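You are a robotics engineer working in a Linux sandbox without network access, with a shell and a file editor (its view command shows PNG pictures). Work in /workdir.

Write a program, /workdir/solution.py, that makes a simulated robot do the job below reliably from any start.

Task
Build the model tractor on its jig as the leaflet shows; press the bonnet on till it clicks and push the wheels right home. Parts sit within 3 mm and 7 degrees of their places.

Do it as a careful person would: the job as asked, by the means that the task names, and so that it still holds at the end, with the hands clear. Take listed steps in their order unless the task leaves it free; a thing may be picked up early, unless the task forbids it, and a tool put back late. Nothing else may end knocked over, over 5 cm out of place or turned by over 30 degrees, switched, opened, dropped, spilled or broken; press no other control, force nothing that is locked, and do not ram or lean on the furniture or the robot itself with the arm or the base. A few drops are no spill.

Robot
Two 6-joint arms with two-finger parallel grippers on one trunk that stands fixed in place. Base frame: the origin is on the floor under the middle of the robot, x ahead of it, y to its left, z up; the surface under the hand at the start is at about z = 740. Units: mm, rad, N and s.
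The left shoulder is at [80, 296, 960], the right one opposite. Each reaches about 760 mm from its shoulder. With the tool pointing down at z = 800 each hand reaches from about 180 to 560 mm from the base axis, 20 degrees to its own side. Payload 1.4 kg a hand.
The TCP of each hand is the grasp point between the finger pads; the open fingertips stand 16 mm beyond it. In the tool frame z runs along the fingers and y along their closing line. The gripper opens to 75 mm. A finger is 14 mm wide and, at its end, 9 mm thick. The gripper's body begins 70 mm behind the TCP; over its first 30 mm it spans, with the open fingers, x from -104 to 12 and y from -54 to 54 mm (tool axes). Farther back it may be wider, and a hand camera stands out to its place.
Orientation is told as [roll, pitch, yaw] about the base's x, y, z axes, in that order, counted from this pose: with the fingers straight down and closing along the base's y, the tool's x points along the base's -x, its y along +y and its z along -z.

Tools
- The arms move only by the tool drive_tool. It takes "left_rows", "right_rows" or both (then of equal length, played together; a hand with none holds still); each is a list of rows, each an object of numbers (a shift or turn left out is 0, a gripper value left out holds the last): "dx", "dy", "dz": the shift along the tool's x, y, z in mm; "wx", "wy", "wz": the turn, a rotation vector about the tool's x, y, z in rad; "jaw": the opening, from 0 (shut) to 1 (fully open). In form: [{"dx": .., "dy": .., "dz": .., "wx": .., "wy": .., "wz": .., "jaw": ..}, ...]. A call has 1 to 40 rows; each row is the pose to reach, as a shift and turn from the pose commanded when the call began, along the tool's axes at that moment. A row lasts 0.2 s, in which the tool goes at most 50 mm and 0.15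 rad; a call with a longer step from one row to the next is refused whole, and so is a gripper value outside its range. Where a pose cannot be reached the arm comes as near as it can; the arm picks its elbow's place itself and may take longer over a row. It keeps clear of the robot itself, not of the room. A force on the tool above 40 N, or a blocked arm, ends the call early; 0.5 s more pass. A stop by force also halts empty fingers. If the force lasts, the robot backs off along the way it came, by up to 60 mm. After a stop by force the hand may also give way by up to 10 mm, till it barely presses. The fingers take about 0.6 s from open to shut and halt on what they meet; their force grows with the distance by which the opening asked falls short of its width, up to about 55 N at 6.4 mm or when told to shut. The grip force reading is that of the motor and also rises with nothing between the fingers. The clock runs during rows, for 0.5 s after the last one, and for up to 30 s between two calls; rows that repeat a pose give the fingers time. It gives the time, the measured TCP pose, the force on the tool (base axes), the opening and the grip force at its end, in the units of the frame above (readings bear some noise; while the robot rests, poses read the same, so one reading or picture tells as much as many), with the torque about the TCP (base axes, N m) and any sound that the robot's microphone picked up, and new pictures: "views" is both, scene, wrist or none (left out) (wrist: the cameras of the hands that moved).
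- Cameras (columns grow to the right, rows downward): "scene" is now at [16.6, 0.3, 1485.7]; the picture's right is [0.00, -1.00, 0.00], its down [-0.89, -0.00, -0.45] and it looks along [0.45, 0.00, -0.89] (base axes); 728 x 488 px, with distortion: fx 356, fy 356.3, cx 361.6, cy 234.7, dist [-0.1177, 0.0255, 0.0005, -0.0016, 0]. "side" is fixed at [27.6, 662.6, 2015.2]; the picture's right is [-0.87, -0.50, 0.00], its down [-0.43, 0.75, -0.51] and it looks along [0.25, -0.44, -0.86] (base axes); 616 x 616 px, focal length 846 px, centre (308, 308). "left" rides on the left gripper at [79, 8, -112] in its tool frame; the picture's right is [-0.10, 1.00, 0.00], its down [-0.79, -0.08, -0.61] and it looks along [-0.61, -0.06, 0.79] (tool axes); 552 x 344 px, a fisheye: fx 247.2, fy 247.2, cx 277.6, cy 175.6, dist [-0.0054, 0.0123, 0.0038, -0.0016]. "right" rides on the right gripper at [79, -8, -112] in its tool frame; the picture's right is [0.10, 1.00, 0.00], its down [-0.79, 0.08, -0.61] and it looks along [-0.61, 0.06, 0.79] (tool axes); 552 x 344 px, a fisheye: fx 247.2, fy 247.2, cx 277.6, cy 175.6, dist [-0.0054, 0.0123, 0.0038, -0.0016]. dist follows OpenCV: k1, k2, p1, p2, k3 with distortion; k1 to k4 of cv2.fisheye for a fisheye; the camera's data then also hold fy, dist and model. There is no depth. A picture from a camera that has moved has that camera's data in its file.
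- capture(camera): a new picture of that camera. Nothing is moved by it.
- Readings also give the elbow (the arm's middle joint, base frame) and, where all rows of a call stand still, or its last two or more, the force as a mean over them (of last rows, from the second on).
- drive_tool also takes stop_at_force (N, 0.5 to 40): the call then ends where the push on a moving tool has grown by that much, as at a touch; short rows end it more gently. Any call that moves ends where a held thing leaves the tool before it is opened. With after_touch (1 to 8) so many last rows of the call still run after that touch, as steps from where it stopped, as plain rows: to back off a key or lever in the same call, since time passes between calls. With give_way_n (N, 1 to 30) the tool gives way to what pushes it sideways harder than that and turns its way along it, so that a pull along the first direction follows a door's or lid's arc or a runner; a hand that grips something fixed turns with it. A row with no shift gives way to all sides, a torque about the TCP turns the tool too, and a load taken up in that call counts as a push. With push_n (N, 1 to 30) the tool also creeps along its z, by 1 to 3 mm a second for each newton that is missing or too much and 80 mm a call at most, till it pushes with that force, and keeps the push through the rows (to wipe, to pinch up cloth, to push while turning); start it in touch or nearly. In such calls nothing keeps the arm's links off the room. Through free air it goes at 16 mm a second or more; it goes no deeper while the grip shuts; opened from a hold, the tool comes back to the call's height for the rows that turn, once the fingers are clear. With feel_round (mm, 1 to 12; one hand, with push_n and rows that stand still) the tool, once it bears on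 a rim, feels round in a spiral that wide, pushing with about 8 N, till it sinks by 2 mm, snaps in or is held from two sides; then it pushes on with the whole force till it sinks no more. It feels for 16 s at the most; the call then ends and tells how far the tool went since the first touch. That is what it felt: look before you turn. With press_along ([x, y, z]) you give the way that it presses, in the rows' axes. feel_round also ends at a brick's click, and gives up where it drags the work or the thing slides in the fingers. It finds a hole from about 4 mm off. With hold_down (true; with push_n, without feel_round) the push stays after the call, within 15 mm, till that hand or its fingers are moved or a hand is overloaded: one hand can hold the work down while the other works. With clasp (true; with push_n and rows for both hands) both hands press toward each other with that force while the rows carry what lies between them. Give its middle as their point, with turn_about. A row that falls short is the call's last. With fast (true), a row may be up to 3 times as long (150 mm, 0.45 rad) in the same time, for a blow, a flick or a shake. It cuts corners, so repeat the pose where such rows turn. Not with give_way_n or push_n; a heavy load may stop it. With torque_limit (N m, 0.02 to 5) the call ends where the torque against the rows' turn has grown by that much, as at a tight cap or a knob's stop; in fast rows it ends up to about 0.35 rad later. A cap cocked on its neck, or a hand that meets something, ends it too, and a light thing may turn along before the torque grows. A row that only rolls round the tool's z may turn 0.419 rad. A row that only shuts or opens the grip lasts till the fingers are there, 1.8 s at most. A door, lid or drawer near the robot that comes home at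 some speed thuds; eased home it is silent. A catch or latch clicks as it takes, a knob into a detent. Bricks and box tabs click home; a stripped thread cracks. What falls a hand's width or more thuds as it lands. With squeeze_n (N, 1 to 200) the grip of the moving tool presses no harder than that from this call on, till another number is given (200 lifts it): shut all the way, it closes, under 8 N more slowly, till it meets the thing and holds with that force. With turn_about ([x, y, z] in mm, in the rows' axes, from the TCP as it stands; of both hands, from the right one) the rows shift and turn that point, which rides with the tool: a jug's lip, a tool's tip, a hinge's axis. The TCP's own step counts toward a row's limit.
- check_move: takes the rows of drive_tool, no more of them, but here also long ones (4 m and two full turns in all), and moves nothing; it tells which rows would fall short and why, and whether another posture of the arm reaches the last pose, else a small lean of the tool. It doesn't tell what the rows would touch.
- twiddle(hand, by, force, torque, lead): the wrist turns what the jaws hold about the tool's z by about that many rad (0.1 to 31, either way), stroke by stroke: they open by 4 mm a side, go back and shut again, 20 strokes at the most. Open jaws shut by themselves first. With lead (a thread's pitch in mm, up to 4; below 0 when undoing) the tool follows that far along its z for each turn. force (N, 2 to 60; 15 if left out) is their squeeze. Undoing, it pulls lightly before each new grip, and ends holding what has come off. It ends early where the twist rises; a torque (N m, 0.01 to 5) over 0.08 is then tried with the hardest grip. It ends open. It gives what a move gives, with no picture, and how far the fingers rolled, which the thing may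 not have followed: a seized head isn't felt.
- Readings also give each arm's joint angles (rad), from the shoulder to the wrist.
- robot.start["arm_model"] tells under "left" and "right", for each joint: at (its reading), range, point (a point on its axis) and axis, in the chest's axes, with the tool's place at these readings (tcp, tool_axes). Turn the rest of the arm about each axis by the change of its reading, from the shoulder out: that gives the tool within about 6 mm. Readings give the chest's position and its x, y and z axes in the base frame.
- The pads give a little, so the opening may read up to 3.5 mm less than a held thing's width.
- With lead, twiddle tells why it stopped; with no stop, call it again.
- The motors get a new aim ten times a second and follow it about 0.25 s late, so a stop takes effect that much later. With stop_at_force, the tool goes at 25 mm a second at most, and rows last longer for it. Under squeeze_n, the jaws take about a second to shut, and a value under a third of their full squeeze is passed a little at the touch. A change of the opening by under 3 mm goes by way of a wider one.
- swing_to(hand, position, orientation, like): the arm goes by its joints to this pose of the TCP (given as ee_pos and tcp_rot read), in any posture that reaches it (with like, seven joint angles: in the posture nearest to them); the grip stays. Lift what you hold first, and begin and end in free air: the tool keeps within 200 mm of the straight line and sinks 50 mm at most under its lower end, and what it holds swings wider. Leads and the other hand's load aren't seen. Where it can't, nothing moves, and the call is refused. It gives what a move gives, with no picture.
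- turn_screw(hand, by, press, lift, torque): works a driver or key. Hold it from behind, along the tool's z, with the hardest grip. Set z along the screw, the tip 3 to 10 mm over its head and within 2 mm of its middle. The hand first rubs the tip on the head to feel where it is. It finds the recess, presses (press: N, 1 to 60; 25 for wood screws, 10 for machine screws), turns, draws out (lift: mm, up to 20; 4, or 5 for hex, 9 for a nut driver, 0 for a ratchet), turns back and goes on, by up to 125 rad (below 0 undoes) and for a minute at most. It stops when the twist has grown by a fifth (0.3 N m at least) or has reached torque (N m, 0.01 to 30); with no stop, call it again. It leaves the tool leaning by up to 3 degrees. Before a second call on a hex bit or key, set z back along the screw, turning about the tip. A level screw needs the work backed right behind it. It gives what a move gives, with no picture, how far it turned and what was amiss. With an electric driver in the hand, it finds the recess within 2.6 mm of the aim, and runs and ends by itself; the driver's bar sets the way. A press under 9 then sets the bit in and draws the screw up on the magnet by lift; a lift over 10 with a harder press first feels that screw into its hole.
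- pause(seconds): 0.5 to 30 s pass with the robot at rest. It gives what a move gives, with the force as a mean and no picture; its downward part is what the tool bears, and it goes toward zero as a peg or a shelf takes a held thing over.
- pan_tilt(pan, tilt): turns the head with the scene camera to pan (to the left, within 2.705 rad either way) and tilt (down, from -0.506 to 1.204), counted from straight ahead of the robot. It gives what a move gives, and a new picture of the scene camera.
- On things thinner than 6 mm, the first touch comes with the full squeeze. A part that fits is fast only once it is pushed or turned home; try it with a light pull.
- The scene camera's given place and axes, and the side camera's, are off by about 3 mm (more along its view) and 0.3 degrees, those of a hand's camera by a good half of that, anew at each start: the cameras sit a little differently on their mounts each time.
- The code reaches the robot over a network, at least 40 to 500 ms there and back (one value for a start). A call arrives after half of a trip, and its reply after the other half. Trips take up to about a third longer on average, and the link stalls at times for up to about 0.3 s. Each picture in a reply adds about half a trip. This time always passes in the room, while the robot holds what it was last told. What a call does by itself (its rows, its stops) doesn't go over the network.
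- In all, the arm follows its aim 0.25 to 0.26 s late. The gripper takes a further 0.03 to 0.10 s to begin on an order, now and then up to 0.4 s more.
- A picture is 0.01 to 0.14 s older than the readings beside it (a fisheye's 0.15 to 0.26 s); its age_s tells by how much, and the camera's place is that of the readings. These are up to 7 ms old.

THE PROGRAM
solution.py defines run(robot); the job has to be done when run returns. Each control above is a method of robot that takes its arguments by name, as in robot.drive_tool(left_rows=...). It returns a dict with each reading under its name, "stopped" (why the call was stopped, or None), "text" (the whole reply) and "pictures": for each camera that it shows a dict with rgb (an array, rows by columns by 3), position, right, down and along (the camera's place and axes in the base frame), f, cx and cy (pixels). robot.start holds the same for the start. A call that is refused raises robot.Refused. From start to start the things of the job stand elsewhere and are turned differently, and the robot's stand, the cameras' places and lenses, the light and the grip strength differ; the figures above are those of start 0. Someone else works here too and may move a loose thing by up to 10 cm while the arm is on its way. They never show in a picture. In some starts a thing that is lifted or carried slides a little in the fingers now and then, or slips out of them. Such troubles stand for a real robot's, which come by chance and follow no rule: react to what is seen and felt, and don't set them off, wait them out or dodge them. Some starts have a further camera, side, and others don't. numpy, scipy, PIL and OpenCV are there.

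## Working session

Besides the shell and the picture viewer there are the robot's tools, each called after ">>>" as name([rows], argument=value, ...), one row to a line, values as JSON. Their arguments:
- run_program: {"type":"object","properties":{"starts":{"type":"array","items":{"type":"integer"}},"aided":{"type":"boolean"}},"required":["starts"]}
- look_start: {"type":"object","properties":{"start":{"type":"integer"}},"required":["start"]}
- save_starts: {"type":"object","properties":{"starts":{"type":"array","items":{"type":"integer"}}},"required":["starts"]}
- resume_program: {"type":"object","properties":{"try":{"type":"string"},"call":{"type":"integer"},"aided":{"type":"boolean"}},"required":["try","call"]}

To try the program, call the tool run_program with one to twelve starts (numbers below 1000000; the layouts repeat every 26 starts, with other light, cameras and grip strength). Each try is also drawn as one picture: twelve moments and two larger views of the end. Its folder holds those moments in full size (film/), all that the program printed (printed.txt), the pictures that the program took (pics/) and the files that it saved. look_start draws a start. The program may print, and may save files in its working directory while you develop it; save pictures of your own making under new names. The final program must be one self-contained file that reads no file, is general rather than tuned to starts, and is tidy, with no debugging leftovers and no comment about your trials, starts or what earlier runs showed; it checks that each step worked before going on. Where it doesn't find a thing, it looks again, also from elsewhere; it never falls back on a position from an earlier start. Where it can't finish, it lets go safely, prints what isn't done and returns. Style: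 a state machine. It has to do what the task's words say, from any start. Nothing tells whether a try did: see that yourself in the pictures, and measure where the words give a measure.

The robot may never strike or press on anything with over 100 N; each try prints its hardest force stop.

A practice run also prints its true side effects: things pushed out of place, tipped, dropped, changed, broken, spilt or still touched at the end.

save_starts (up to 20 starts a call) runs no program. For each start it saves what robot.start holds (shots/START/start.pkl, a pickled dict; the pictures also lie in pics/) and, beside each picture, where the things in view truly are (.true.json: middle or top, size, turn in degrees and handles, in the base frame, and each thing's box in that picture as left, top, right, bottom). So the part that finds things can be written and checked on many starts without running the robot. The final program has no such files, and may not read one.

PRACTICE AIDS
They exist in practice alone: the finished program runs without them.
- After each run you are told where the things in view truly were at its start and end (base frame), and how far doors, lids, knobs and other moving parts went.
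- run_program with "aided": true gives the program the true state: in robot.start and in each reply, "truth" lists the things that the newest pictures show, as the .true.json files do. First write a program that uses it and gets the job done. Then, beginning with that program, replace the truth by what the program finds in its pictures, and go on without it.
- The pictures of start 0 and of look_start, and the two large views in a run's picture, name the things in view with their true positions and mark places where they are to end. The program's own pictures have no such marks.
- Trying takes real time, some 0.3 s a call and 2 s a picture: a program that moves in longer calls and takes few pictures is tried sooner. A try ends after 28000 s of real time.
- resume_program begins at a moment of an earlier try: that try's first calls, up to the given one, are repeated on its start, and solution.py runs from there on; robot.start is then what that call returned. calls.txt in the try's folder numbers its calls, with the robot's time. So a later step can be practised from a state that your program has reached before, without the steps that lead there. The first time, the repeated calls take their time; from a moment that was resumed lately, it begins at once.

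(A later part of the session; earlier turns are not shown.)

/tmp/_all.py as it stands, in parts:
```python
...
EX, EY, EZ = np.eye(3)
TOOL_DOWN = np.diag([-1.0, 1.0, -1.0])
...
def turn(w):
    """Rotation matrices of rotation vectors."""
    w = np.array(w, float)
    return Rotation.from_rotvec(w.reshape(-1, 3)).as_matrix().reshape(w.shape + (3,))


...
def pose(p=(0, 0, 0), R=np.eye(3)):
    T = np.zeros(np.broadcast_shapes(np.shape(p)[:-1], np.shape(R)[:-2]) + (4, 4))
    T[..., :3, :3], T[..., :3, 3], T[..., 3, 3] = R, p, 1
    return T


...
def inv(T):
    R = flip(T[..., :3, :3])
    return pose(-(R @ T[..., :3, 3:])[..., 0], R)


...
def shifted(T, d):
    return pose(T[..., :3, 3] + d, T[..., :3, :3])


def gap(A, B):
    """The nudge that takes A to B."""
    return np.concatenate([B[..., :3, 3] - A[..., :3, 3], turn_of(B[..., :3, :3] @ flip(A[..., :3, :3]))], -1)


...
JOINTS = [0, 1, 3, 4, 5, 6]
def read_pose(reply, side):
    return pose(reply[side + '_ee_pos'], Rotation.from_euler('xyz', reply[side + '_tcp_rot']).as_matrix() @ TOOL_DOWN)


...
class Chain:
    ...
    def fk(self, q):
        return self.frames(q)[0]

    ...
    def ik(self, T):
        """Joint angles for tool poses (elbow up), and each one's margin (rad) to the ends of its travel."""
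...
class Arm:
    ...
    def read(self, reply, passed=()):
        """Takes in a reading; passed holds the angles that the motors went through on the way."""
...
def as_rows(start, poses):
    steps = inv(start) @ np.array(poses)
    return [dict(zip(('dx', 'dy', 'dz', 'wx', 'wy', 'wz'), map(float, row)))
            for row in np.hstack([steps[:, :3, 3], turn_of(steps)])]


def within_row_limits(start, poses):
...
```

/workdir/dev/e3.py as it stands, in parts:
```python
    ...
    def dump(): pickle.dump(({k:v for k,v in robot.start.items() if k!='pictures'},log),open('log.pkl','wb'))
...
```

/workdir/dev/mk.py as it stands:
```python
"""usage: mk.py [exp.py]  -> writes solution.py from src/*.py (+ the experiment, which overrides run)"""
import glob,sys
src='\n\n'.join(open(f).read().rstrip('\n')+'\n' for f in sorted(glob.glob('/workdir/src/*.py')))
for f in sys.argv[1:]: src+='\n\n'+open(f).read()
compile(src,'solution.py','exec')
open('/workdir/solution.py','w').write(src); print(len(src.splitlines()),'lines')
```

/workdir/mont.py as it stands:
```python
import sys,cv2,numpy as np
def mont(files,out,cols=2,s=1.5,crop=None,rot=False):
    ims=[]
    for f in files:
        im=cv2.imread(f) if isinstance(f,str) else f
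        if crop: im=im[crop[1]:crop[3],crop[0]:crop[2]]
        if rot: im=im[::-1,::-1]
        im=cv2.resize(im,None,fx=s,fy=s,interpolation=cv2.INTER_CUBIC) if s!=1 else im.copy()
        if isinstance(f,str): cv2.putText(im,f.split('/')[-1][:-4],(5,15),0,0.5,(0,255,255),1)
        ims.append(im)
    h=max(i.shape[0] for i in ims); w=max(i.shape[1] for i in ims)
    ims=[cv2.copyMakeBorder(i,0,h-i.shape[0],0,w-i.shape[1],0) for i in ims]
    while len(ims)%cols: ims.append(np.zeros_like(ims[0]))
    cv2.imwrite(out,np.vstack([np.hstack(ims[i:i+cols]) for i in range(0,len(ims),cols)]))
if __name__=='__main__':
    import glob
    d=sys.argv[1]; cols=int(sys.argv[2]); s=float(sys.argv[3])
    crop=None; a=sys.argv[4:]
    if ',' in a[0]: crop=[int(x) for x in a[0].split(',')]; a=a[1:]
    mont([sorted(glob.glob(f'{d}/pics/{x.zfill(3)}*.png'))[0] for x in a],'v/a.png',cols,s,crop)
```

View /workdir/start0/pics/000_scene.png

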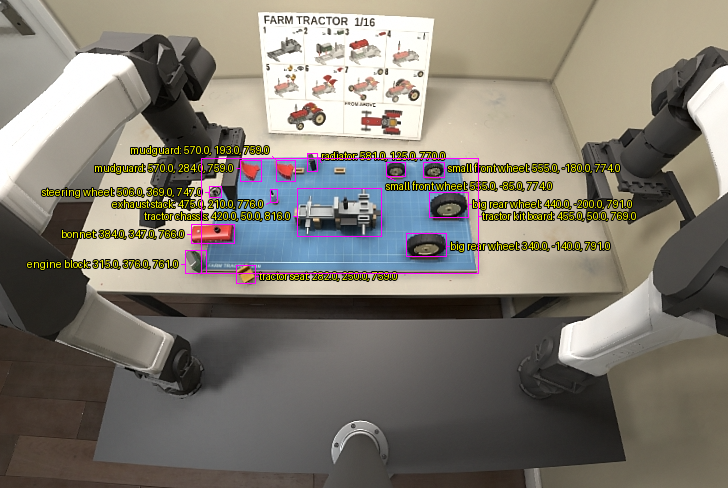

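View /workdir/start0/pics/000_side.png

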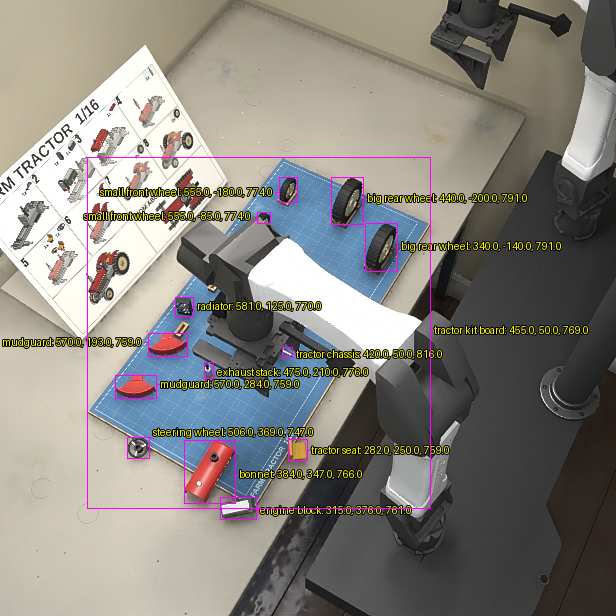

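```bash
cd /workdir/dev && cat > t13.py <<'E'
from lib import *
np.set_printoptions(precision=1, suppress=True, linewidth=200)
L=pickle.load(open('/workdir/runs/009_start1/log.pkl','rb'))
prev=None;n=0
for r in L:
    if r['side']!='left' or r['tag'] is None: prev=r;continue
    n+=1
    if n>36: break
    e=gap(r['pred'],r['true']) if 'true' in r else np.zeros(6)
    print(r['tag'].ljust(4),'dqc',(r['qc']-prev['qc']).clip(-.099,.099)*1e3,'want',(r['want']-r['before']).clip(-.099,.099)*1e3,'got',(r['q']-r['before']).clip(-.099,.099)*1e3,'lag',r['lag']*1e3,'pe',e[:3])
    prev=r
E
python3 t13.py
```

```text
far  dqc [-51.  -85.6  99.  -57.  -89.3  99. ] want [-51.  -36.   99.  -23.5 -89.3  99. ] got [-52.6 -35.8  99.  -28.3 -93.8  99. ] lag [ -5.8 -25.6   9.4 -10.9  -5.1   7.4] pe [ 0.   0.1 -1.1]
near dqc [ 20.2  56.6  99.  -99.   26.1  -0. ] want [  8.3  11.3  99.  -99.    8.2   0. ] got [  8.5  11.7  99.  -99.   15.4   2.6] lag [  5.9  19.4  13.  -12.3   5.6   4.9] pe [0.7 0.9 0.4]
fix  dqc [ 5.1 -0.   3.1 -1.  -0.  -0. ] want [ 5.2  0.   3.1 -1.   0.   0. ] got [ 4.2  2.5  9.6 -6.2  1.1  0.8] lag [ 6.9 16.9  6.4 -7.1  4.6  4.1] pe [-0.3 -0.2 -0.2]
fix  dqc [  0.8 -49.8  -0.    0.   -0.    8.5] want [ 0.8 -9.5  0.   0.   0.   4.3] got [ 0.  -5.4  1.2 -0.   0.5  5.2] lag [  7.7 -27.4   5.2  -7.1   4.1   7.4] pe [-0.  -0.2 -0.5]
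fix  dqc [ 0.4 -6.  -0.   0.  -0.  -0. ] want [ 0.4 -6.   0.   0.   0.   0. ] got [ 0.2 -9.4 -0.2 -0.5 -0.3  0.6] lag [  7.8 -24.    5.4  -6.6   4.4   6.8] pe [0.  0.1 0.1]
fix  dqc [  0.3  -0.   11.1 -10.2  -0.  -26.8] want [  0.4   0.    6.5  -6.6   0.  -10.7] got [  1.    0.5  10.8  -8.9  -0.1 -11.3] lag [  7.2 -24.5   5.7  -7.9   4.5  -8.7] pe [-0.1  0.5 -0.2]
down dqc [ -0.   49.3  11.6 -14.5  -0.   -0. ] want [  0.    5.3  11.6 -14.5   0.    0. ] got [  3.9   7.6  10.6 -12.2   0.8  -0.5] lag [  3.3  17.3   6.6 -10.1   3.7  -8.2] pe [ 0.3 -0.4  0.7]
far  dqc [-85.6 -82.3 -99.  -17.8  99.   99. ] want [-76.7 -39.9 -86.3 -17.8  99.   99. ] got [-77.1 -43.5 -75.5 -22.1  99.   99. ] lag [ -5.2 -21.5 -27.   -5.8  12.8  12.8] pe [-0.7 -1.3 -1.4]
near dqc [ 18.4  64.6  99.  -99.    4.2   2.8] want [  6.7  24.9  95.8 -99.    4.2   2.8] got [  6.6  20.6  95.2 -99.    6.2   9.2] lag [  6.6  22.5   7.7 -14.1  10.8   6.5] pe [ 0.6 -0.1  1.1]
fix  dqc [  1.2   0.   12.7 -18.5  -0.  -22.5] want [  1.2   0.   12.7 -18.5   0.   -7.5] got [  2.2   2.    9.1 -16.    1.1  -3.4] lag [  5.5  20.4  11.3 -16.6   9.7 -12.6] pe [0.  0.1 0.1]
fix  dqc [-0.   0.   0.  -0.   1.4 -8.9] want [ 0.   0.   0.   0.   1.4 -8.9] got [ -0.2  -1.5  10.1 -10.7   0.3 -12.1] lag [ 5.7 22.   1.2 -5.8 10.8 -9.4] pe [ 0.2 -0.4  0.6]
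fix  dqc [ -0.  -48.9   0.   -0.    2.5  -5.6] want [ 0.  -6.2  0.   0.   2.5 -5.5] got [ 0.7 -1.3 -4.9  4.9  4.3 -9.4] lag [  5.  -25.6   6.1 -10.7   9.   -5.5] pe [-0.6  0.2 -1. ]
fix  dqc [-0.  -6.2  7.3 -0.  -0.  30.7] want [ 0.  -6.2  3.8  0.   0.  17.9] got [ 0.6 -3.1  2.5 -1.6  2.6 16.7] lag [  4.5 -28.7  10.9  -9.1   6.4   8.5] pe [ 0.1  0.  -0.7]
down dqc [ -0.   56.3  11.1 -18.4  -0.   -0. ] want [  0.    7.   11.1 -15.4   0.    0. ] got [  0.5   6.    7.4 -11.4  -0.7   5.1] lag [  4.   21.6  14.6 -16.1   7.1   3.4] pe [ 0.5 -0.1  1.7]
far  dqc [ 46.6  99.  -99.   99.   95.5 -99. ] want [ 46.6  99.  -99.   99.   95.5 -99. ] got [ 43.5  99.  -99.   99.   91.3 -99. ] lag [  7.   22.  -16.3  10.4  11.3  -9.8] pe [ 0.6 -0.2 -0.3]
near dqc [  3.5   1.   99.  -99.    4.3  17.7] want [  3.5   1.4  99.  -99.    4.3  -0.3] got [  5.3   6.2  99.  -99.    5.7   0.1] lag [  5.2  16.9  16.8 -17.7  10.    7.9] pe [-0.1  0.2  0.1]
fix  dqc [-0.   0.   0.  -1.   2.5 -0. ] want [ 0.   0.   0.  -0.9  2.5  0. ] got [ 0.   2.3 -2.7  1.9  4.7  3.4] lag [  5.2  14.5  19.5 -20.6   7.8   4.5] pe [-0.2  0.2  0.2]
fix  dqc [  0.8 -43.    2.2  -0.   -0.   -0. ] want [ 0.8 -7.4  2.2  0.   0.   0. ] got [ -0.   -4.   18.  -11.5   0.5  -1.4] lag [  5.9 -24.5   3.8  -9.1   7.3   5.9] pe [ 0.2 -0.5 -0.2]
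fix  dqc [  0.4 -12.6   0.   -9.3  -0.   -0. ] want [  0.4 -12.6   0.   -2.3   0.    0. ] got [ 0.1 -1.7  1.3 -1.5 -0.7 -0.3] lag [  6.3 -35.5   2.5 -16.9   8.    6.2] pe [-0.1 -0.  -0.3]
fix  dqc [ -0.  -12.2   0.   -2.2  -0.   -0. ] want [  0.  -12.2   0.   -2.2   0.    0. ] got [  1.1 -22.3  -5.6  -6.8   3.2   1.2] lag [  5.1 -25.4   8.1 -12.3   4.8   4.9] pe [0.2 0.  0.4]
down dqc [ -0.   49.6  18.4 -15.   -0.   -0. ] want [  0.    4.9  14.3 -15.    0.    0. ] got [ 0.9  4.1 10.4 -9.3 -0.4  0.5] lag [  4.2  20.   16.  -18.    5.2   4.4] pe [0.2 0.  0.5]
far  dqc [ 99. -99.  99. -99. -50.  99.] want [ 99.  -99.   99.  -99.  -37.2  99. ] got [ 99.  -99.   99.  -99.  -39.3  99. ] lag [  7.6 -25.9  10.6 -13.5  -5.6  10.1] pe [ 0.  -0.3 -0.1]
near dqc [  3.3  71.6  99.  -99.   19.3   7.9] want [  3.3  25.9  99.  -99.    5.    7.9] got [  6.7  30.4  90.6 -99.    8.    9.5] lag [  4.2  15.3  21.1 -20.7   5.8   8.5] pe [ 0.3  0.6 -0.1]
fix  dqc [ -0.    0.    1.5  -0.    2.7 -28.3] want [  0.    0.    1.5   0.    2.7 -12.1] got [ -0.8  -1.4   6.2  -5.5  -1.2 -10.3] lag [  5.   16.7  16.4 -15.2   9.6  -9.6] pe [ 0.2 -0.1  0.5]
fix  dqc [-0.   0.   0.  -0.   3.3 -0.4] want [ 0.   0.   0.   0.   3.3 -0.4] got [ 0.4  1.3 -2.   3.   0.9 -1. ] lag [  4.6  15.3  18.4 -18.2  12.   -9. ] pe [-0.3  0.1 -0.7]
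fix  dqc [ -0.  -45.7   2.4  -0.    2.7  27.2] want [ 0.  -7.1  2.4  0.   2.7 10.3] got [ 0.3 -4.6  8.  -0.3  7.6 13.7] lag [  4.3 -25.8  12.9 -17.9   7.1   4.5] pe [-0.2 -0.2  0.2]
fix  dqc [ 1.3 -4.8  0.  -6.1 -0.  -0. ] want [ 1.3 -4.8  0.  -6.1  0.   0. ] got [-0.2  0.1 -0.9  0.4 -0.8 -2.1] lag [  5.8 -30.7  13.7 -24.4   7.9   6.6] pe [-0.1 -0.1 -0. ]
down dqc [ -0.   55.8  10.9 -15.4  -0.   -0. ] want [  0.    7.8  10.9 -15.4   0.    0. ] got [  1.8   4.6  12.8 -29.9   1.    1.1] lag [  4.   20.5  11.8 -10.    6.9   5.5] pe [0.6 0.3 1.2]
far  dqc [-99.  99. -99.  99. -99. -99.] want [-99.  99. -99.  99. -99. -99.] got [-97.  99. -99.  99. -99. -99.] lag [ -8.4  23.9 -24.9  24.   -9.9 -12.1] pe [-0.2  0.3 -1.1]
near dqc [ 18.4   4.9  99.  -99.   -4.9  19.2] want [  4.7   4.9  99.  -99.   -4.9   0.7] got [  4.9   8.   99.  -99.   -7.4   0.3] lag [ 5.1 20.9  1.5 -8.4 -7.4  6.8] pe [-0.3  0.4  0.2]
fix  dqc [ -0.   -0.  -35.8  32.3  -0.  -27.3] want [  0.    0.  -15.8   8.6   0.  -10.4] got [-0.3 -0.3 -8.5  4.6 -0.4 -9.5] lag [  5.4  21.2 -25.8  19.3  -7.  -11. ] pe [ 0.  -0.2 -0. ]
fix  dqc [-0.  -0.  -7.4  4.3 -0.  -5.6] want [ 0.   0.  -7.4  4.3  0.  -5.6] got [ 0.7 -1.  -8.9  4.7 -0.1 -9.5] lag [  4.7  22.1 -24.3  19.   -6.8  -7. ] pe [ 0.2 -0.1  0.5]
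fix  dqc [-0.   3.2 -0.   2.2 21.5 35.1] want [ 0.   3.2  0.   2.2  8.3 22.4] got [ 0.4  4.2 -6.2  6.6  5.3 21.2] lag [  4.3  21.1 -18.1  14.7   9.3   6.9] pe [ 0.  -0.1 -0.4]
fix  dqc [-0.   1.6 -0.   1.7  4.2 -0. ] want [0.  1.6 0.  1.7 4.2 0. ] got [ 0.2 -0.4  0.7 -1.2  0.4  0.1] lag [  4.1  23.1 -18.8  17.6  13.1   6.8] pe [ 0.1 -0.2  0. ]
down dqc [ -0.    1.5  42.8 -45.   -0.   -0. ] want [  0.    1.5  13.7 -15.1   0.    0. ] got [  0.2   4.3  11.7 -12.3   4.4   2.3] lag [  3.9  20.2  12.3 -15.    8.7   4.5] pe [-0.2  0.2  0. ]
far  dqc [ 16.5 -99.   34.6  99.   99.   99. ] want [ 16.5 -99.   34.5  67.9  99.   99. ] got [ 15.2 -99.   33.9  74.2  99.   99. ] lag [  5.2 -27.7  13.   10.    8.5   8.8] pe [ 0.1 -0.7 -0.1]
```

```bash
cd /workdir && cat > dev/e5.py <<'E'
import pickle,time
def run(robot):
    ex=[t for t in robot.start['truth'] if t['name']=='exhaust stack'][0]['centre']; B=pose((ex[0]-55,ex[1]-160,750))
    a=Arm(robot.start,'left'); a.calibration.from_base=inv(B); log=[]
    def raw(cs,tag,**k):
        cs=within_row_limits(a.command,cs)
        r=robot.drive_tool(left_rows=as_rows(a.command,cs),**k); a.command=cs[-1]; a.read(r)
        log.append(dict(tag=tag,q=a.q,qj=np.array(r['left_joint angles'])[JOINTS],qc=a.chain.ik(a.command)[0],cmd=a.command,T=read_pose(r,'left'),t=r['t'],f=r['left_force'],m=r['left_moment'],text=r['text']))
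    T=B@pose((0,60,200),turn([0,-0.15,0])@TOOL_DOWN)
    raw([T],'go'); 
    raw([shifted(T,-k*10*EZ) for k in range(1,5)],'down')
    for i in range(8): raw([a.command],'hold')
    for i in range(3): raw([a.command]*8,'hold8')
    for ax in (-EZ,EZ,EX,-EX,EY,-EY):
        raw([shifted(a.command,ax*k*5) for k in range(1,6)],'big')
        for i in range(2): raw([a.command],'hold')
        for i in range(12): raw([shifted(a.command,ax*0.5)]*2,'step')
    for j in range(6):
        for s in (1,-1):
            qc=a.chain.ik(a.command)[0]
            raw([a.chain.fk(qc+np.eye(6)[j]*s*0.02*k) for k in (1,2,3)],'J%d'%j)
            qc=a.chain.ik(a.command)[0]
            for i in range(1,7): raw([a.chain.fk(qc+np.eye(6)[j]*s*0.002*i)]*2,'j%d'%j)
    pickle.dump(log,open('log.pkl','wb'))
E
python3 dev/mk.py dev/e5.py
```

```text
857 lines
```

>>> run_program(starts=[1], aided=true)

```text
start 1: the program ran to its end; ended at 223 s after 187 calls; force stops 1, the hardest at 40 N; side effects: none; picture: runs/010_start1/film.png
truly, at the start (base frame, mm): engine block middle [353.0, 58.0, 765.0], turned 46.0 degrees; radiator middle [503.0, 373.0, 760.0], turned -98.0 degrees; exhaust stack middle [525.0, 160.0, 776.0], turned -90.0 degrees; steering wheel middle [545.0, 309.0, 756.0], turned -3.0 degrees; tractor seat middle [392.0, 210.0, 769.0], turned -74.0 degrees; mudguard middle [415.0, 128.0, 759.0], turned -13.0 degrees; big rear wheel middle [390.0, -190.0, 791.0], turned -90.0 degrees; small front wheel middle [605.0, -135.0, 774.0], turned -90.0 degrees; mudguard middle [553.0, -178.0, 759.0], turned 138.0 degrees; big rear wheel middle [490.0, -250.0, 791.0], turned -90.0 degrees; small front wheel middle [605.0, -230.0, 774.0], turned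 -90.0 degrees; bonnet middle [508.0, 221.0, 766.0], turned 12.0 degrees; tractor chassis middle [470.0, 0.0, 816.0], turned -90.0 degrees; tractor kit board middle [505.0, 0.0, 769.0], turned -90.0 degrees
truly, at the end (base frame, mm): engine block middle [353.0, 58.0, 765.0], turned 46.0 degrees; radiator middle [503.0, 373.0, 760.0], turned -98.0 degrees; exhaust stack middle [525.0, 160.0, 776.0], turned -90.0 degrees; steering wheel middle [545.0, 309.0, 756.0], turned -3.0 degrees; tractor seat middle [392.0, 210.0, 769.0], turned -74.0 degrees; mudguard middle [415.0, 128.0, 759.0], turned -13.0 degrees; big rear wheel middle [390.0, -190.0, 791.0], turned -90.0 degrees; small front wheel middle [605.0, -135.0, 774.0], turned -90.0 degrees; mudguard middle [553.0, -178.0, 759.0], turned 138.0 degrees; big rear wheel middle [490.0, -250.0, 791.0], turned -90.0 degrees; small front wheel middle [605.0, -230.0, 774.0], turned -90.0 degrees; bonnet middle [508.0, 221.0, 766.0], turned 12.0 degrees; tractor chassis middle [470.0, 0.0, 816.0], turned -90.0 degrees; tractor kit board middle [505.0, 0.0, 769.0], turned -90.0 degrees; tractor leaflet middle [806.0, -5.0, 873.0], turned -94.0 degrees
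```

```bash
cd /workdir/dev && cat > t14.py <<'E'
from lib import *
np.set_printoptions(precision=1, suppress=True, linewidth=200)
L=pickle.load(open('/workdir/runs/010_start1/log.pkl','rb'))
print(L[0]['text']); 
for i,(p,r) in enumerate(zip(L,L[1:])):
    if 'force' in r['text'].split('\n')[0] and 'stop' in r['text'].lower(): print(i,r['text'][:300])
    if i<int(sys.argv[1]) or i>int(sys.argv[2]): continue
    print(r['tag'].ljust(5),'%.1f'%r['t'],'dc',gap(p['cmd'],r['cmd'])[:3],'got',gap(p['T'],r['T'])[:3],'lag',(r['qc']-r['q'])*1e3,'f',np.array(r['f']))
E
python3 t14.py 0 58; head -c 600 ../runs/010_start1/calls.txt
```

```text
t: 1.7
left_ee_pos: [479.1, 48.1, 956.8]
left_tcp_rot: [-0.068, -0.232, 0.009]
left_force: [-9.0, 3.8, -6.1]
left_moment: [-0.31, -0.44, 0.05]
left_gripper_width: 75.1
left_grip_force: 0.0
left_joint angles: [0.517, 0.927, 0.0, 0.553, 1.426, 1.627, 0.51]
left_elbow: [259.6, 186.8, 1119.9]
left hand out of reach, approached as far as the arm can: row 5 (row 5: joint 4 at its end (1 is at the shoulder); short by 10.0 mm and 0.0 rad)
right_ee_pos: [300.0, -147.7, 1009.5]
right_tcp_rot: [0.0, -0.003, 0.012]
right_force: [-1.1, -0.6, 0.5]
right_moment: [-0.01, -0.02, -0.01]
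right_gripper_width: 75.0
right_grip_force: 0.1
right_joint angles: [0.496, 0.195, 0.0, 1.492, 1.45, 1.573, 0.483]
right_elbow: [124.6, -264.0, 1223.0]
left joints allow a turn about the tool's z of: [0.0, -1.571]
chest position: [-0.1, 0.1, 960.0]
chest axes: [[1.0, 0.0, 0.0], [0.0, 1.0, 0.0], [0.0, 0.0, 1.0]]
head pan, tilt: [-0.061, 1.026]
down  3.3 dc [  0.   0. -40.] got [-25.8  15.1 -53.1] lag [  -6.1   40.4 -102.2   14.8   14.5   -3.9] f [ 7.8 -5.8  0.9]
hold  4.2 dc [0. 0. 0.] got [ 2.8 -1.3 -1.7] lag [  -6.    47.6 -120.9   42.7   13.1   -4.9] f [ 9.2 -6.5  1.9]
hold  5.2 dc [0. 0. 0.] got [0. 0. 0.] lag [  -6.    47.6 -120.9   42.7   13.1   -4.9] f [ 9.2 -6.5  1.6]
hold  6.1 dc [0. 0. 0.] got [0.  0.1 0. ] lag [  -5.8   47.9 -121.5   43.    13.1   -4.7] f [ 8.9 -5.9  1.5]
hold  7.1 dc [0. 0. 0.] got [0.  0.1 0.1] lag [  -5.6   48.2 -121.6   42.9   13.1   -4.6] f [ 9.3 -6.2  2. ]
hold  8.0 dc [0. 0. 0.] got [0.  0.1 0. ] lag [  -5.4   48.5 -122.2   43.1   13.1   -4.4] f [ 8.2 -5.9  2.2]
hold  9.0 dc [0. 0. 0.] got [0.1 0.1 0. ] lag [  -5.1   48.3 -121.8   43.    13.2   -4.1] f [ 9.1 -5.7  1.4]
hold  9.9 dc [0. 0. 0.] got [0.  0.  0.1] lag [  -5.1   48.2 -121.3   42.5   13.2   -4.1] f [ 7.8 -5.2  1.5]
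hold  10.9 dc [0. 0. 0.] got [0.  0.1 0. ] lag [  -5.    48.6 -121.9   42.8   13.2   -3.9] f [ 8.5 -5.3  2. ]
hold8 13.3 dc [0. 0. 0.] got [-0.1  0.1  0.2] lag [  -4.9   49.4 -122.5   42.7   13.2   -3.8] f [ 8.3 -5.4  0.6]
hold8 15.6 dc [0. 0. 0.] got [0.  0.2 0.1] lag [  -4.4   50.1 -123.4   42.8   13.    -5.4] f [ 8.2 -5.7  1.7]
hold8 18.0 dc [0. 0. 0.] got [0.  0.1 0.1] lag [  -4.2   50.3 -123.5   42.6   13.1   -5.2] f [ 7.6 -5.8  1.1]
big   19.7 dc [  0.   0. -25.] got [ -1.    0.2 -26.1] lag [ -5.4  33.9 -97.5  26.8  12.2  -3.7] f [ 8.3 -4.4  0.4]
hold  20.7 dc [0. 0. 0.] got [ 1.2 -0.7 -0.1] lag [ -5.3  30.9 -92.2  28.2  12.5  -3.4] f [ 8.1 -4.9  1.1]
hold  21.6 dc [0. 0. 0.] got [0.  0.1 0.1] lag [ -5.2  31.2 -92.4  28.   12.5  -3.3] f [ 7.5 -5.4  1.1]
step  22.8 dc [ 0.   0.  -0.5] got [0. 0. 0.] lag [ -5.2  31.1 -90.2  26.   12.5  -3.3] f [ 7.6 -4.8  0.9]
step  23.9 dc [ 0.   0.  -0.5] got [ 0.6 -0.3 -0.1] lag [ -5.1  33.5 -92.7  30.4  12.1  -4.9] f [ 9.6 -5.4  1.3]
step  25.1 dc [ 0.   0.  -0.5] got [-0.1  0.   0.1] lag [ -5.2  33.9 -91.1  28.4  12.1  -5. ] f [ 8.2 -5.1  1.4]
step  26.2 dc [ 0.   0.  -0.5] got [ 0.4  0.2 -0.6] lag [ -4.4  32.3 -88.5  27.5  12.2  -4.3] f [ 8.8 -5.6  0.7]
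step  27.4 dc [ 0.   0.  -0.5] got [-0.3  0.2 -0.7] lag [ -4.4  34.1 -92.7  29.8  12.2  -4.2] f [ 7.1 -4.6  0.4]
step  28.6 dc [ 0.   0.  -0.5] got [-0.1  0.   0.1] lag [ -4.5  34.6 -91.1  27.8  12.2  -4.3] f [ 8.9 -4.5  0.7]
step  29.7 dc [ 0.   0.  -0.5] got [ 0.3 -0.2 -0.2] lag [ -4.4  34.3 -89.4  27.7  12.6  -4.2] f [ 6.3 -3.8 -0.2]
step  30.9 dc [ 0.   0.  -0.5] got [0.  0.  0.1] lag [ -4.4  34.2 -86.9  25.2  12.6  -4.2] f [ 7.2 -4.1  1.1]
step  32.0 dc [ 0.   0.  -0.5] got [-0.6  0.5 -2.8] lag [ -4.2  33.  -93.9  29.9  12.3  -4.2] f [ 7.3 -5.2  1.2]
step  33.2 dc [ 0.   0.  -0.5] got [0. 0. 0.] lag [ -4.2  32.9 -91.8  27.9  12.3  -4.2] f [ 6.9 -4.4  0.6]
step  34.3 dc [ 0.   0.  -0.5] got [ 0.4 -0.1  0. ] lag [ -4.3  33.  -89.9  27.6  11.3  -4.2] f [ 8.3 -5.1  1.4]
step  35.5 dc [ 0.   0.  -0.5] got [ 0.1 -0.1 -0.3] lag [ -4.4  32.1 -87.5  26.1  11.3  -4.3] f [ 5.7 -4.4  1.3]
big   37.2 dc [ 0.  0. 25.] got [ 1.7 -0.4 22.6] lag [  -2.6   52.2 -133.3   64.5   13.4   -3.7] f [-3.3  1.1 -2.5]
hold  38.2 dc [0. 0. 0.] got [-1.4  0.8  0.2] lag [  -3.    52.6 -133.4   58.    12.5   -2.5] f [-2.7  0.4 -2.9]
hold  39.1 dc [0. 0. 0.] got [0.1 0.  0.1] lag [  -3.2   54.7 -136.7   60.8   11.4   -3.6] f [-2.3  0.4 -2.6]
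step  40.3 dc [0.  0.  0.5] got [0.1 0.  0.2] lag [  -3.1   54.6 -137.8   61.9   11.3   -4.5] f [-2.6  1.  -2.5]
step  41.4 dc [0.  0.  0.5] got [-0.1 -0.2  1.6] lag [  -3.6   54.5 -133.3   57.6   11.4   -4. ] f [-3.4  0.8 -2.9]
step  42.6 dc [0.  0.  0.5] got [0.  0.  0.2] lag [  -3.6   54.9 -135.3   59.1   11.4   -4. ] f [-3.4  2.2 -1.7]
step  43.7 dc [0.  0.  0.5] got [ 0.1 -0.3  1.8] lag [  -3.8   57.5 -134.7   58.7   12.1   -4. ] f [-3.4  1.6 -3.1]
step  44.9 dc [0.  0.  0.5] got [0.1 0.  0.2] lag [  -4.1   60.  -140.4   63.7   11.2   -3.2] f [-4.3  1.8 -2.3]
step  46.1 dc [0.  0.  0.5] got [0.1 0.  0.1] lag [  -4.    60.  -141.9   65.2   11.2   -3.1] f [-2.5  1.8 -3.1]
step  47.3 dc [0.  0.  0.5] got [ 0.8 -0.3  3.1] lag [  -3.8   58.9 -129.4   56.9   10.4   -4.7] f [-4.3  1.9 -3.2]
step  48.5 dc [0.  0.  0.5] got [0.3 0.1 0.1] lag [  -2.7   59.5 -132.3   60.2   12.3   -3.6] f [-2.6  1.6 -3. ]
step  49.6 dc [0.  0.  0.5] got [0.  0.1 0.1] lag [  -2.9   63.1 -140.2   66.3   11.3   -3.6] f [-3.   1.8 -2.1]
step  51.0 dc [0.  0.  0.5] got [-0.6  0.2  0.9] lag [  -3.1   63.8 -140.    63.1   11.4   -4. ] f [-5.   2.5 -3.9]
step  52.1 dc [0.  0.  0.5] got [ 1.  -0.2  2.1] lag [  -2.7   62.  -130.3   58.3   10.8   -3.4] f [-3.8  1.8 -2.7]
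step  53.3 dc [0.  0.  0.5] got [0.1 0.  0.1] lag [  -2.6   62.  -131.9   60.    10.8   -3.3] f [-4.2  1.7 -2.1]
big   55.0 dc [25.  0.  0.] got [ 40.1 -10.6  14.1] lag [  -7.   157.8 -267.7  199.8    8.6   -5.9] f [-9.7  3.7 -3.1]
hold  56.0 dc [0. 0. 0.] got [ 2.1 -0.8 -1.6] lag [  -6.5  148.2 -256.1  202.3    8.6   -4.9] f [-9.4  4.5 -2.9]
hold  56.9 dc [0. 0. 0.] got [0.1 0.1 0. ] lag [  -6.2  147.7 -255.   201.8    8.6   -4.7] f [-10.2   5.1  -2.9]
step  58.1 dc [0.5 0.  0. ] got [ 1.8 -1.2  1.7] lag [  -6.9  143.4 -239.8  200.     8.7   -6.3] f [-10.9   5.   -4.1]
step  59.2 dc [0.5 0.  0. ] got [10.  -5.2  1.9] lag [  -7.1  122.2 -194.1  217.8    8.7   -6.2] f [-9.7  5.3 -4.4]
step  60.4 dc [0.5 0.  0. ] got [ 0.   0.1 -0.5] lag [  -8.   121.9 -194.9  217.8    6.8   -7.1] f [-10.3   4.1  -3.9]
step  61.5 dc [0.5 0.  0. ] got [0.1 0.1 0. ] lag [  -8.2  121.5 -193.4  216.7    6.8   -7.3] f [-9.6  4.8 -4.4]
step  62.7 dc [0.5 0.  0. ] got [ 1.1 -0.2 -0.3] lag [  -8.   124.5 -200.5  225.3    6.8   -6.5] f [-9.4  4.2 -4.7]
step  63.9 dc [0.5 0.  0. ] got [ 9.1 -4.9 -1.7] lag [  -8.1   99.5 -162.6  246.2    8.4   -4.9] f [-9.2  4.7 -4.7]
step  65.0 dc [0.5 0.  0. ] got [ 1.  -0.3  1.6] lag [  -8.2   97.9 -153.1  243.9    8.2   -6. ] f [-7.7  3.9 -3.7]
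step  66.2 dc [0.5 0.  0. ] got [0.1 0.1 0.1] lag [  -8.4   96.5 -149.2  241.5    8.2   -6.2] f [-7.8  4.5 -3.3]
step  67.3 dc [0.5 0.  0. ] got [ -1.6   1.  -14.8] lag [  -8.6   87.4 -187.9  261.8    7.9   -7.5] f [-23.7  12.  -10.1]
step  68.5 dc [0.5 0.  0. ] got [0.1 0.1 0. ] lag [  -8.8   86.9 -186.4  260.7    7.9   -7.7] f [-22.9  11.7 -10.2]
step  69.6 dc [0.5 0.  0. ] got [ 0.   0.1 -0.1] lag [  -9.1   88.7 -189.8  262.2    7.9   -8. ] f [-22.3  11.4  -9.9]
step  71.0 dc [0.5 0.  0. ] got [ -4.    2.3 -17. ] lag [  -9.4   36.  -149.4  227.5    7.6   -7.5] f [ 4.1 -1.1  1. ]
big   72.7 dc [-25.   0.   0.] got [-22.4   2.3  -1.5] lag [  -2.9   42.7 -173.5  245.     8.2    4.1] f [ 8.6 -5.3  2.4]
hold  73.7 dc [0. 0. 0.] got [ 1.5 -1.1 -1. ] lag [  -3.1   44.7 -181.8  259.8    9.     3.9] f [ 9.9 -3.6  1.3]
1 1.7 s drive_tool
2 3.3 s drive_tool
3 4.2 s drive_tool
4 5.2 s drive_tool
5 6.1 s drive_tool
6 7.1 s drive_tool
7 8.0 s drive_tool
8 9.0 s drive_tool
9 9.9 s drive_tool
10 10.9 s drive_tool
11 13.3 s drive_tool
12 15.6 s drive_tool
13 18.0 s drive_tool
14 19.7 s drive_tool
15 20.7 s drive_tool
16 21.6 s drive_tool
17 22.8 s drive_tool
18 23.9 s drive_tool
19 25.1 s drive_tool
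20 26.2 s drive_tool
21 27.4 s drive_tool
22 28.6 s drive_tool
23 29.7 s drive_tool
24 30.9 s drive_tool
25 32.0 s drive_tool
26 33.2 s drive_tool
27 34.3 s drive_tool
28 35.5 s drive_tool
29 37.2 s drive_tool
30 38.2 s
```

```bash
cd /workdir && sed -i 's/T=B@pose((0,60,200),turn(\[0,-0.15,0\])@TOOL_DOWN)/T=pose((420,150,940),turn([0,-0.4,0])@TOOL_DOWN); print(a.chain.ik(T))/' dev/e5.py && python3 dev/mk.py dev/e5.py
```

```text
857 lines
```

>>> run_program(starts=[1], aided=true)

```text
start 1: the program ran to its end; ended at 223 s after 187 calls; force stops 0; side effects: none; picture: runs/011_start1/film.png
truly, at the start (base frame, mm): engine block middle [353.0, 58.0, 765.0], turned 46.0 degrees; radiator middle [503.0, 373.0, 760.0], turned -98.0 degrees; exhaust stack middle [525.0, 160.0, 776.0], turned -90.0 degrees; steering wheel middle [545.0, 309.0, 756.0], turned -3.0 degrees; tractor seat middle [392.0, 210.0, 769.0], turned -74.0 degrees; mudguard middle [415.0, 128.0, 759.0], turned -13.0 degrees; big rear wheel middle [390.0, -190.0, 791.0], turned -90.0 degrees; small front wheel middle [605.0, -135.0, 774.0], turned -90.0 degrees; mudguard middle [553.0, -178.0, 759.0], turned 138.0 degrees; big rear wheel middle [490.0, -250.0, 791.0], turned -90.0 degrees; small front wheel middle [605.0, -230.0, 774.0], turned -90.0 degrees; bonnet middle [508.0, 221.0, 766.0], turned 12.0 degrees; tractor chassis middle [470.0, 0.0, 816.0], turned -90.0 degrees; tractor kit board middle [505.0, 0.0, 769.0], turned -90.0 degrees
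truly, at the end (base frame, mm): engine block middle [353.0, 58.0, 765.0], turned 46.0 degrees; radiator middle [503.0, 373.0, 760.0], turned -98.0 degrees; exhaust stack middle [525.0, 160.0, 776.0], turned -90.0 degrees; steering wheel middle [545.0, 309.0, 756.0], turned -3.0 degrees; tractor seat middle [392.0, 210.0, 769.0], turned -74.0 degrees; mudguard middle [415.0, 128.0, 759.0], turned -13.0 degrees; big rear wheel middle [390.0, -190.0, 791.0], turned -90.0 degrees; small front wheel middle [605.0, -135.0, 774.0], turned -90.0 degrees; mudguard middle [553.0, -178.0, 759.0], turned 138.0 degrees; big rear wheel middle [490.0, -250.0, 791.0], turned -90.0 degrees; small front wheel middle [605.0, -230.0, 774.0], turned -90.0 degrees; bonnet middle [508.0, 221.0, 766.0], turned 12.0 degrees; tractor chassis middle [470.0, 0.0, 816.0], turned -90.0 degrees; tractor kit board middle [505.0, 0.0, 769.0], turned -90.0 degrees; tractor leaflet middle [806.0, -5.0, 873.0], turned -94.0 degrees
(array([0.42045214, 0.27427966, 1.67476135, 0.82414422, 1.73026028,
       0.39034586]), np.float64(0.5923505519966022))
```

```bash
cd /workdir/dev && sed -i 's/010_start1/011_start1/; s/^print(L\[0\].*$//' t14.py && python3 t14.py 0 72
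```

```text
down  2.9 dc [  0.   0. -40.] got [ 11.3  -1.8 -39.3] lag [ -2.4  21.5   8.6 -27.6  11.   -6.4] f [-0.3 -1.2  2.2]
hold  3.8 dc [0. 0. 0.] got [ 2.7 -1.2  0.3] lag [ -2.3  20.1   9.4 -16.   11.1  -6.4] f [-0.1 -1.2  2.7]
hold  4.8 dc [0. 0. 0.] got [ 0.   0.1 -0.1] lag [ -2.1  20.1   9.  -15.5  11.2  -6.2] f [ 0.  -0.6  2.8]
hold  5.7 dc [0. 0. 0.] got [-0.1  0.1 -0.1] lag [ -1.9  20.5   8.  -15.   11.2  -6.1] f [ 0.3 -1.   3.2]
hold  6.8 dc [0. 0. 0.] got [ 0.   0.  -0.2] lag [ -1.8  19.6   8.6 -15.6  11.7  -6. ] f [-0.8 -0.6  2.3]
hold  7.8 dc [0. 0. 0.] got [-0.1  0.1 -0.1] lag [ -1.6  19.9   7.7 -15.   11.7  -5.9] f [-0.3 -0.9  2.4]
hold  8.7 dc [0. 0. 0.] got [ 0.  -0.1 -0.3] lag [ -2.7  18.8   8.1 -15.2   9.5  -7. ] f [ 0.1 -0.3  2.2]
hold  9.8 dc [0. 0. 0.] got [-0.1  0.1 -0.1] lag [ -2.6  19.2   7.2 -14.6   9.5  -6.9] f [-0.4 -1.4  3.6]
hold  10.8 dc [0. 0. 0.] got [ 0.   0.  -0.2] lag [ -2.6  19.    6.6 -13.9   9.5  -6.9] f [-0.3 -1.2  2.5]
hold8 13.2 dc [0. 0. 0.] got [-0.1  0.2 -0.2] lag [ -1.8  18.    7.6 -15.5  10.6  -6.5] f [-0.2 -0.5  2.9]
hold8 15.5 dc [0. 0. 0.] got [-0.1  0.3  0. ] lag [ -1.1  18.8   6.5 -15.2  10.8  -5.9] f [-0.9 -1.2  2.9]
hold8 17.9 dc [0. 0. 0.] got [-0.1  0.1 -0.2] lag [ -1.   19.    5.3 -14.3  10.9  -5.8] f [-0.8 -0.6  2.8]
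big   19.6 dc [  0.   0. -25.] got [ -0.1  -0.4 -23.9] lag [ -2.5  22.    6.2 -18.7   9.4  -7.3] f [-0.1  0.5  2.2]
hold  20.6 dc [0. 0. 0.] got [ 1.6 -0.8 -0.7] lag [ -2.5  17.5   8.5 -13.   10.1  -6.6] f [-0.2 -0.1  2.9]
hold  21.5 dc [0. 0. 0.] got [ 0.   0.1 -0.1] lag [ -2.2  17.6   8.1 -12.5  10.2  -6.4] f [-1.  -0.1  2.9]
step  22.7 dc [ 0.   0.  -0.5] got [-0.1  0.  -0.1] lag [ -2.3  18.5   8.5 -13.9  10.1  -6.5] f [ 0.1 -0.4  2.6]
step  23.8 dc [ 0.   0.  -0.5] got [ 0.5 -0.2 -0.2] lag [ -2.3  18.7   9.  -12.3  10.3  -6.1] f [ 1.1 -0.4  3.1]
step  25.0 dc [ 0.   0.  -0.5] got [-0.2  0.3 -0.2] lag [ -2.2  20.    8.6 -13.6   9.4  -6. ] f [-0.7  0.2  2.1]
step  26.1 dc [ 0.   0.  -0.5] got [ 0.5  0.1 -0.7] lag [ -1.5  18.2  10.2 -13.6   8.9  -7.3] f [-1.9 -1.4  2.9]
step  27.3 dc [ 0.   0.  -0.5] got [-0.1  0.1 -0.1] lag [ -1.3  19.2  10.5 -14.9   9.   -7.1] f [-0.3  0.8  2.5]
step  28.4 dc [ 0.   0.  -0.5] got [ 0.4 -0.1 -0.4] lag [ -1.1  18.   12.6 -15.7   9.1  -6.9] f [-0.4  0.3  1.9]
step  29.6 dc [ 0.   0.  -0.5] got [-0.8  0.1 -0.9] lag [ -1.7  20.3   7.7 -13.    9.6  -5.5] f [ 0.3 -0.4  2.1]
step  30.7 dc [ 0.   0.  -0.5] got [ 0.3  0.1 -0.4] lag [ -1.2  17.9  12.  -17.3   8.9  -7.4] f [-0.5 -0.3  2.6]
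step  31.9 dc [ 0.   0.  -0.5] got [ 0.5 -0.2 -0.2] lag [ -1.9  19.2  10.6 -13.6   7.1  -7.4] f [-0.1  0.   2.5]
step  33.0 dc [ 0.   0.  -0.5] got [ 0.   0.1 -0.2] lag [ -0.9  18.8  12.9 -16.7   9.2  -6.7] f [0.  0.2 3.2]
step  34.2 dc [ 0.   0.  -0.5] got [ 0.4 -0.1 -1.6] lag [ -0.7  15.9  12.1 -13.1   9.2  -6.5] f [-0.1  0.2  2.6]
step  35.3 dc [ 0.   0.  -0.5] got [-0.1 -0.1 -0.4] lag [ -1.1  16.2  12.1 -13.4   9.1  -6.9] f [ 0.  -0.1  2.7]
big   37.1 dc [ 0.  0. 25.] got [-4.1  2.   5.9] lag [ -1.  -13.9 -22.2  24.4   8.5  -5.6] f [-1.6  0.3 -2.9]
hold  38.0 dc [0. 0. 0.] got [-0.8  0.5  0.1] lag [ -0.3 -13.7 -21.3  19.2   9.4  -5.6] f [-1.9 -0.2 -3. ]
hold  39.0 dc [0. 0. 0.] got [0.1 0.  0.1] lag [ -0.2 -13.9 -20.6  18.7   9.5  -5.4] f [-2.1  0.2 -3.2]
step  40.1 dc [0.  0.  0.5] got [-0.4  0.1  0.3] lag [ -0.2 -13.4 -22.   18.6   9.8  -5.6] f [-1.3 -0.4 -2.8]
step  41.3 dc [0.  0.  0.5] got [-0.5  0.3  0.1] lag [ -0.  -15.2 -20.3  14.6  10.3  -4.2] f [-1.3  1.3 -3. ]
step  42.5 dc [0.  0.  0.5] got [0.1 0.  0.2] lag [ -0.1 -15.1 -21.9  17.    9.9  -4.1] f [-1.8  0.2 -2.5]
step  43.6 dc [0.  0.  0.5] got [ 0.4 -0.5  1.1] lag [ -1.3 -14.9 -19.9  16.4   8.3  -5.9] f [-1.9  0.3 -2.9]
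step  44.8 dc [0.  0.  0.5] got [-0.1 -0.2  0.1] lag [ -2.1 -16.4 -19.3  15.9   7.5  -6.9] f [-1.6  0.7 -3.5]
step  45.9 dc [0.  0.  0.5] got [-0.5  0.5  0.3] lag [ -1.5 -16.  -20.3  14.3   7.6  -6.6] f [-1.7  0.5 -3.1]
step  47.1 dc [0.  0.  0.5] got [0.2 0.  0.1] lag [ -0.9 -16.8 -21.   16.2   8.7  -6. ] f [-0.7 -0.6 -2.8]
step  48.2 dc [0.  0.  0.5] got [ 0.1 -0.1  0.2] lag [ -1.  -17.6 -21.2  17.2   8.7  -6.1] f [-1.8 -0.1 -3.4]
step  49.4 dc [0.  0.  0.5] got [-0.5  0.   0.4] lag [ -1.6 -17.8 -20.8  14.7   8.3  -7. ] f [-1.2  0.5 -2.8]
step  50.5 dc [0.  0.  0.5] got [ 0.7 -0.4  1.2] lag [ -2.2 -18.3 -17.6  13.8   7.4  -7.3] f [-0.6  1.1 -3.1]
step  51.7 dc [0.  0.  0.5] got [-0.3  0.5  0.2] lag [ -0.9 -18.3 -18.5  13.    8.6  -6.3] f [-0.9  0.4 -3. ]
step  52.8 dc [0.  0.  0.5] got [0.1 0.  0.2] lag [ -0.8 -18.9 -18.9  14.    8.6  -6.2] f [-0.7  0.  -3.4]
big   54.6 dc [25.  0.  0.] got [26.8 -2.2 13.3] lag [ -7.2  19.3 -24.1  19.6  -1.  -10.7] f [-7.4  1.3 -1.5]
hold  55.6 dc [0. 0. 0.] got [-0.1  0.3  0.3] lag [ -6.1  19.  -22.   16.4   0.9  -8.1] f [-6.3  1.2 -0.9]
hold  56.5 dc [0. 0. 0.] got [0.1 0.  0.1] lag [ -6.   18.8 -21.3  16.    0.9  -8. ] f [-6.2  2.  -1.4]
step  57.7 dc [0.5 0.  0. ] got [ 1.2 -0.1  0.6] lag [ -5.9  18.4 -18.8  15.7   0.2  -7.6] f [-6.7  2.7 -2. ]
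step  58.8 dc [0.5 0.  0. ] got [0.  0.1 0. ] lag [ -6.5  19.9 -20.8  15.8  -0.9  -8.3] f [-6.6  1.9 -1. ]
step  60.0 dc [0.5 0.  0. ] got [ 0.1  0.  -0.6] lag [ -6.6  19.1 -21.9  15.7  -0.2  -8.6] f [-7.3  1.6 -1.5]
step  61.2 dc [0.5 0.  0. ] got [ 1.4 -0.3  0.6] lag [ -6.3  18.1 -18.5  15.6   0.1  -8. ] f [-6.7  2.3 -2.1]
step  62.3 dc [0.5 0.  0. ] got [ 0.1  0.2 -0.2] lag [ -6.6  19.2 -20.8  16.5  -0.9  -8.4] f [-6.5  2.  -1.1]
step  63.5 dc [0.5 0.  0. ] got [ 0.4 -0.3  0.9] lag [ -7.4  20.  -18.2  13.   -1.2  -9.1] f [-6.3  1.8 -1.1]
step  64.7 dc [0.5 0.  0. ] got [0.  0.1 0. ] lag [ -7.7  21.9 -20.9  13.7  -1.3  -9.4] f [-6.4  2.7 -2. ]
step  65.8 dc [0.5 0.  0. ] got [ 0.3 -0.1 -0.4] lag [ -8.1  22.  -22.7  15.4  -1.5  -9.8] f [-6.5  2.2 -1.3]
step  67.0 dc [0.5 0.  0. ] got [ 1.1  0.3 -0.5] lag [ -6.4  18.4 -19.4  14.   -0.1  -8.5] f [-7.4  3.2 -2.3]
step  68.1 dc [0.5 0.  0. ] got [0.1 0.1 0.1] lag [ -6.9  21.6 -23.9  17.1  -1.   -8.7] f [-6.2  1.6 -1.3]
step  69.3 dc [0.5 0.  0. ] got [0.1 0.  0.1] lag [ -7.3  23.  -25.5  17.3  -1.2  -9. ] f [-7.7  2.1 -1.5]
step  70.4 dc [0.5 0.  0. ] got [ 1.1 -0.2 -0.2] lag [ -6.8  19.  -20.3  14.2  -0.3  -8.9] f [-6.3  2.5 -2. ]
big   72.2 dc [-25.   0.   0.] got [-21.9   4.6  -7.4] lag [  7.6 -27.   21.  -20.6   6.7   9.5] f [ 6.9 -1.5 -0.5]
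hold  73.2 dc [0. 0. 0.] got [-0.1 -0.8  0.1] lag [  5.7 -24.9  18.  -16.7   6.2   6.4] f [ 6.6 -1.1  0.9]
hold  74.2 dc [0. 0. 0.] got [-0.1  0.   0. ] lag [  5.6 -24.6  17.6 -16.6   6.1   6.3] f [ 6.6 -1.5  1.6]
step  75.3 dc [-0.5  0.   0. ] got [-0.7  0.3 -1.3] lag [  6.6 -26.3  14.8 -13.6   7.9   8.8] f [ 6.7 -1.3  0.4]
step  76.5 dc [-0.5  0.   0. ] got [-0.6  0.   0.6] lag [  6.3 -24.5  14.6 -14.3   7.4   8.7] f [ 5.5 -2.1  0.4]
step  77.7 dc [-0.5  0.   0. ] got [-0.7  0.1 -0.5] lag [  5.9 -26.5  15.6 -16.    6.2   7.9] f [ 6.  -2.4  1. ]
step  78.8 dc [-0.5  0.   0. ] got [-0.4  0.5  0.1] lag [  7.2 -25.9  15.2 -15.9   6.7   9.2] f [ 6.5 -1.9  0.9]
step  80.0 dc [-0.5  0.   0. ] got [-1.   0.2 -0.4] lag [  7.2 -24.4  11.4 -13.7   6.7   9.2] f [ 6.2 -1.1  0.5]
step  81.1 dc [-0.5  0.   0. ] got [-0.7 -0.6  0.3] lag [  6.3 -23.8  11.7 -14.3   7.5   6.5] f [ 5.6 -2.   0.9]
step  82.2 dc [-0.5  0.   0. ] got [-0.1  0.  -0.1] lag [  6.7 -25.2  13.2 -14.3   7.7   6.9] f [ 5.2 -2.4  0.5]
step  83.4 dc [-0.5  0.   0. ] got [-0.4  0.2  0. ] lag [  7.3 -25.2  13.2 -14.1   7.9   7.5] f [ 5.1 -2.   0.8]
step  84.6 dc [-0.5  0.   0. ] got [-0.9  0.   0.1] lag [  6.9 -23.8  11.6 -14.1   7.8   7.1] f [ 5.6 -2.9  0.5]
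step  85.7 dc [-0.5  0.   0. ] got [-0.1  0.   0. ] lag [  7.3 -25.1  13.4 -14.4   8.    7.5] f [ 6.2 -2.5  1.1]
step  86.9 dc [-0.5  0.   0. ] got [-0.5 -0.1  0.1] lag [  7.1 -25.2  13.8 -14.8   7.9   7.3] f [ 7.  -2.   0.6]
step  88.0 dc [-0.5  0.   0. ] got [-0.5  0.1  0.3] lag [  7.  -23.2  11.9 -13.1   7.1   7.4] f [ 5.5 -2.1  0.9]
big   89.8 dc [ 0. 25.  0.] got [-1.4 21.6  0.2] lag [ -6.7 -22.4  10.6 -13.4  -7.5 -11.5] f [ 4.6 -3.   1.4]
```

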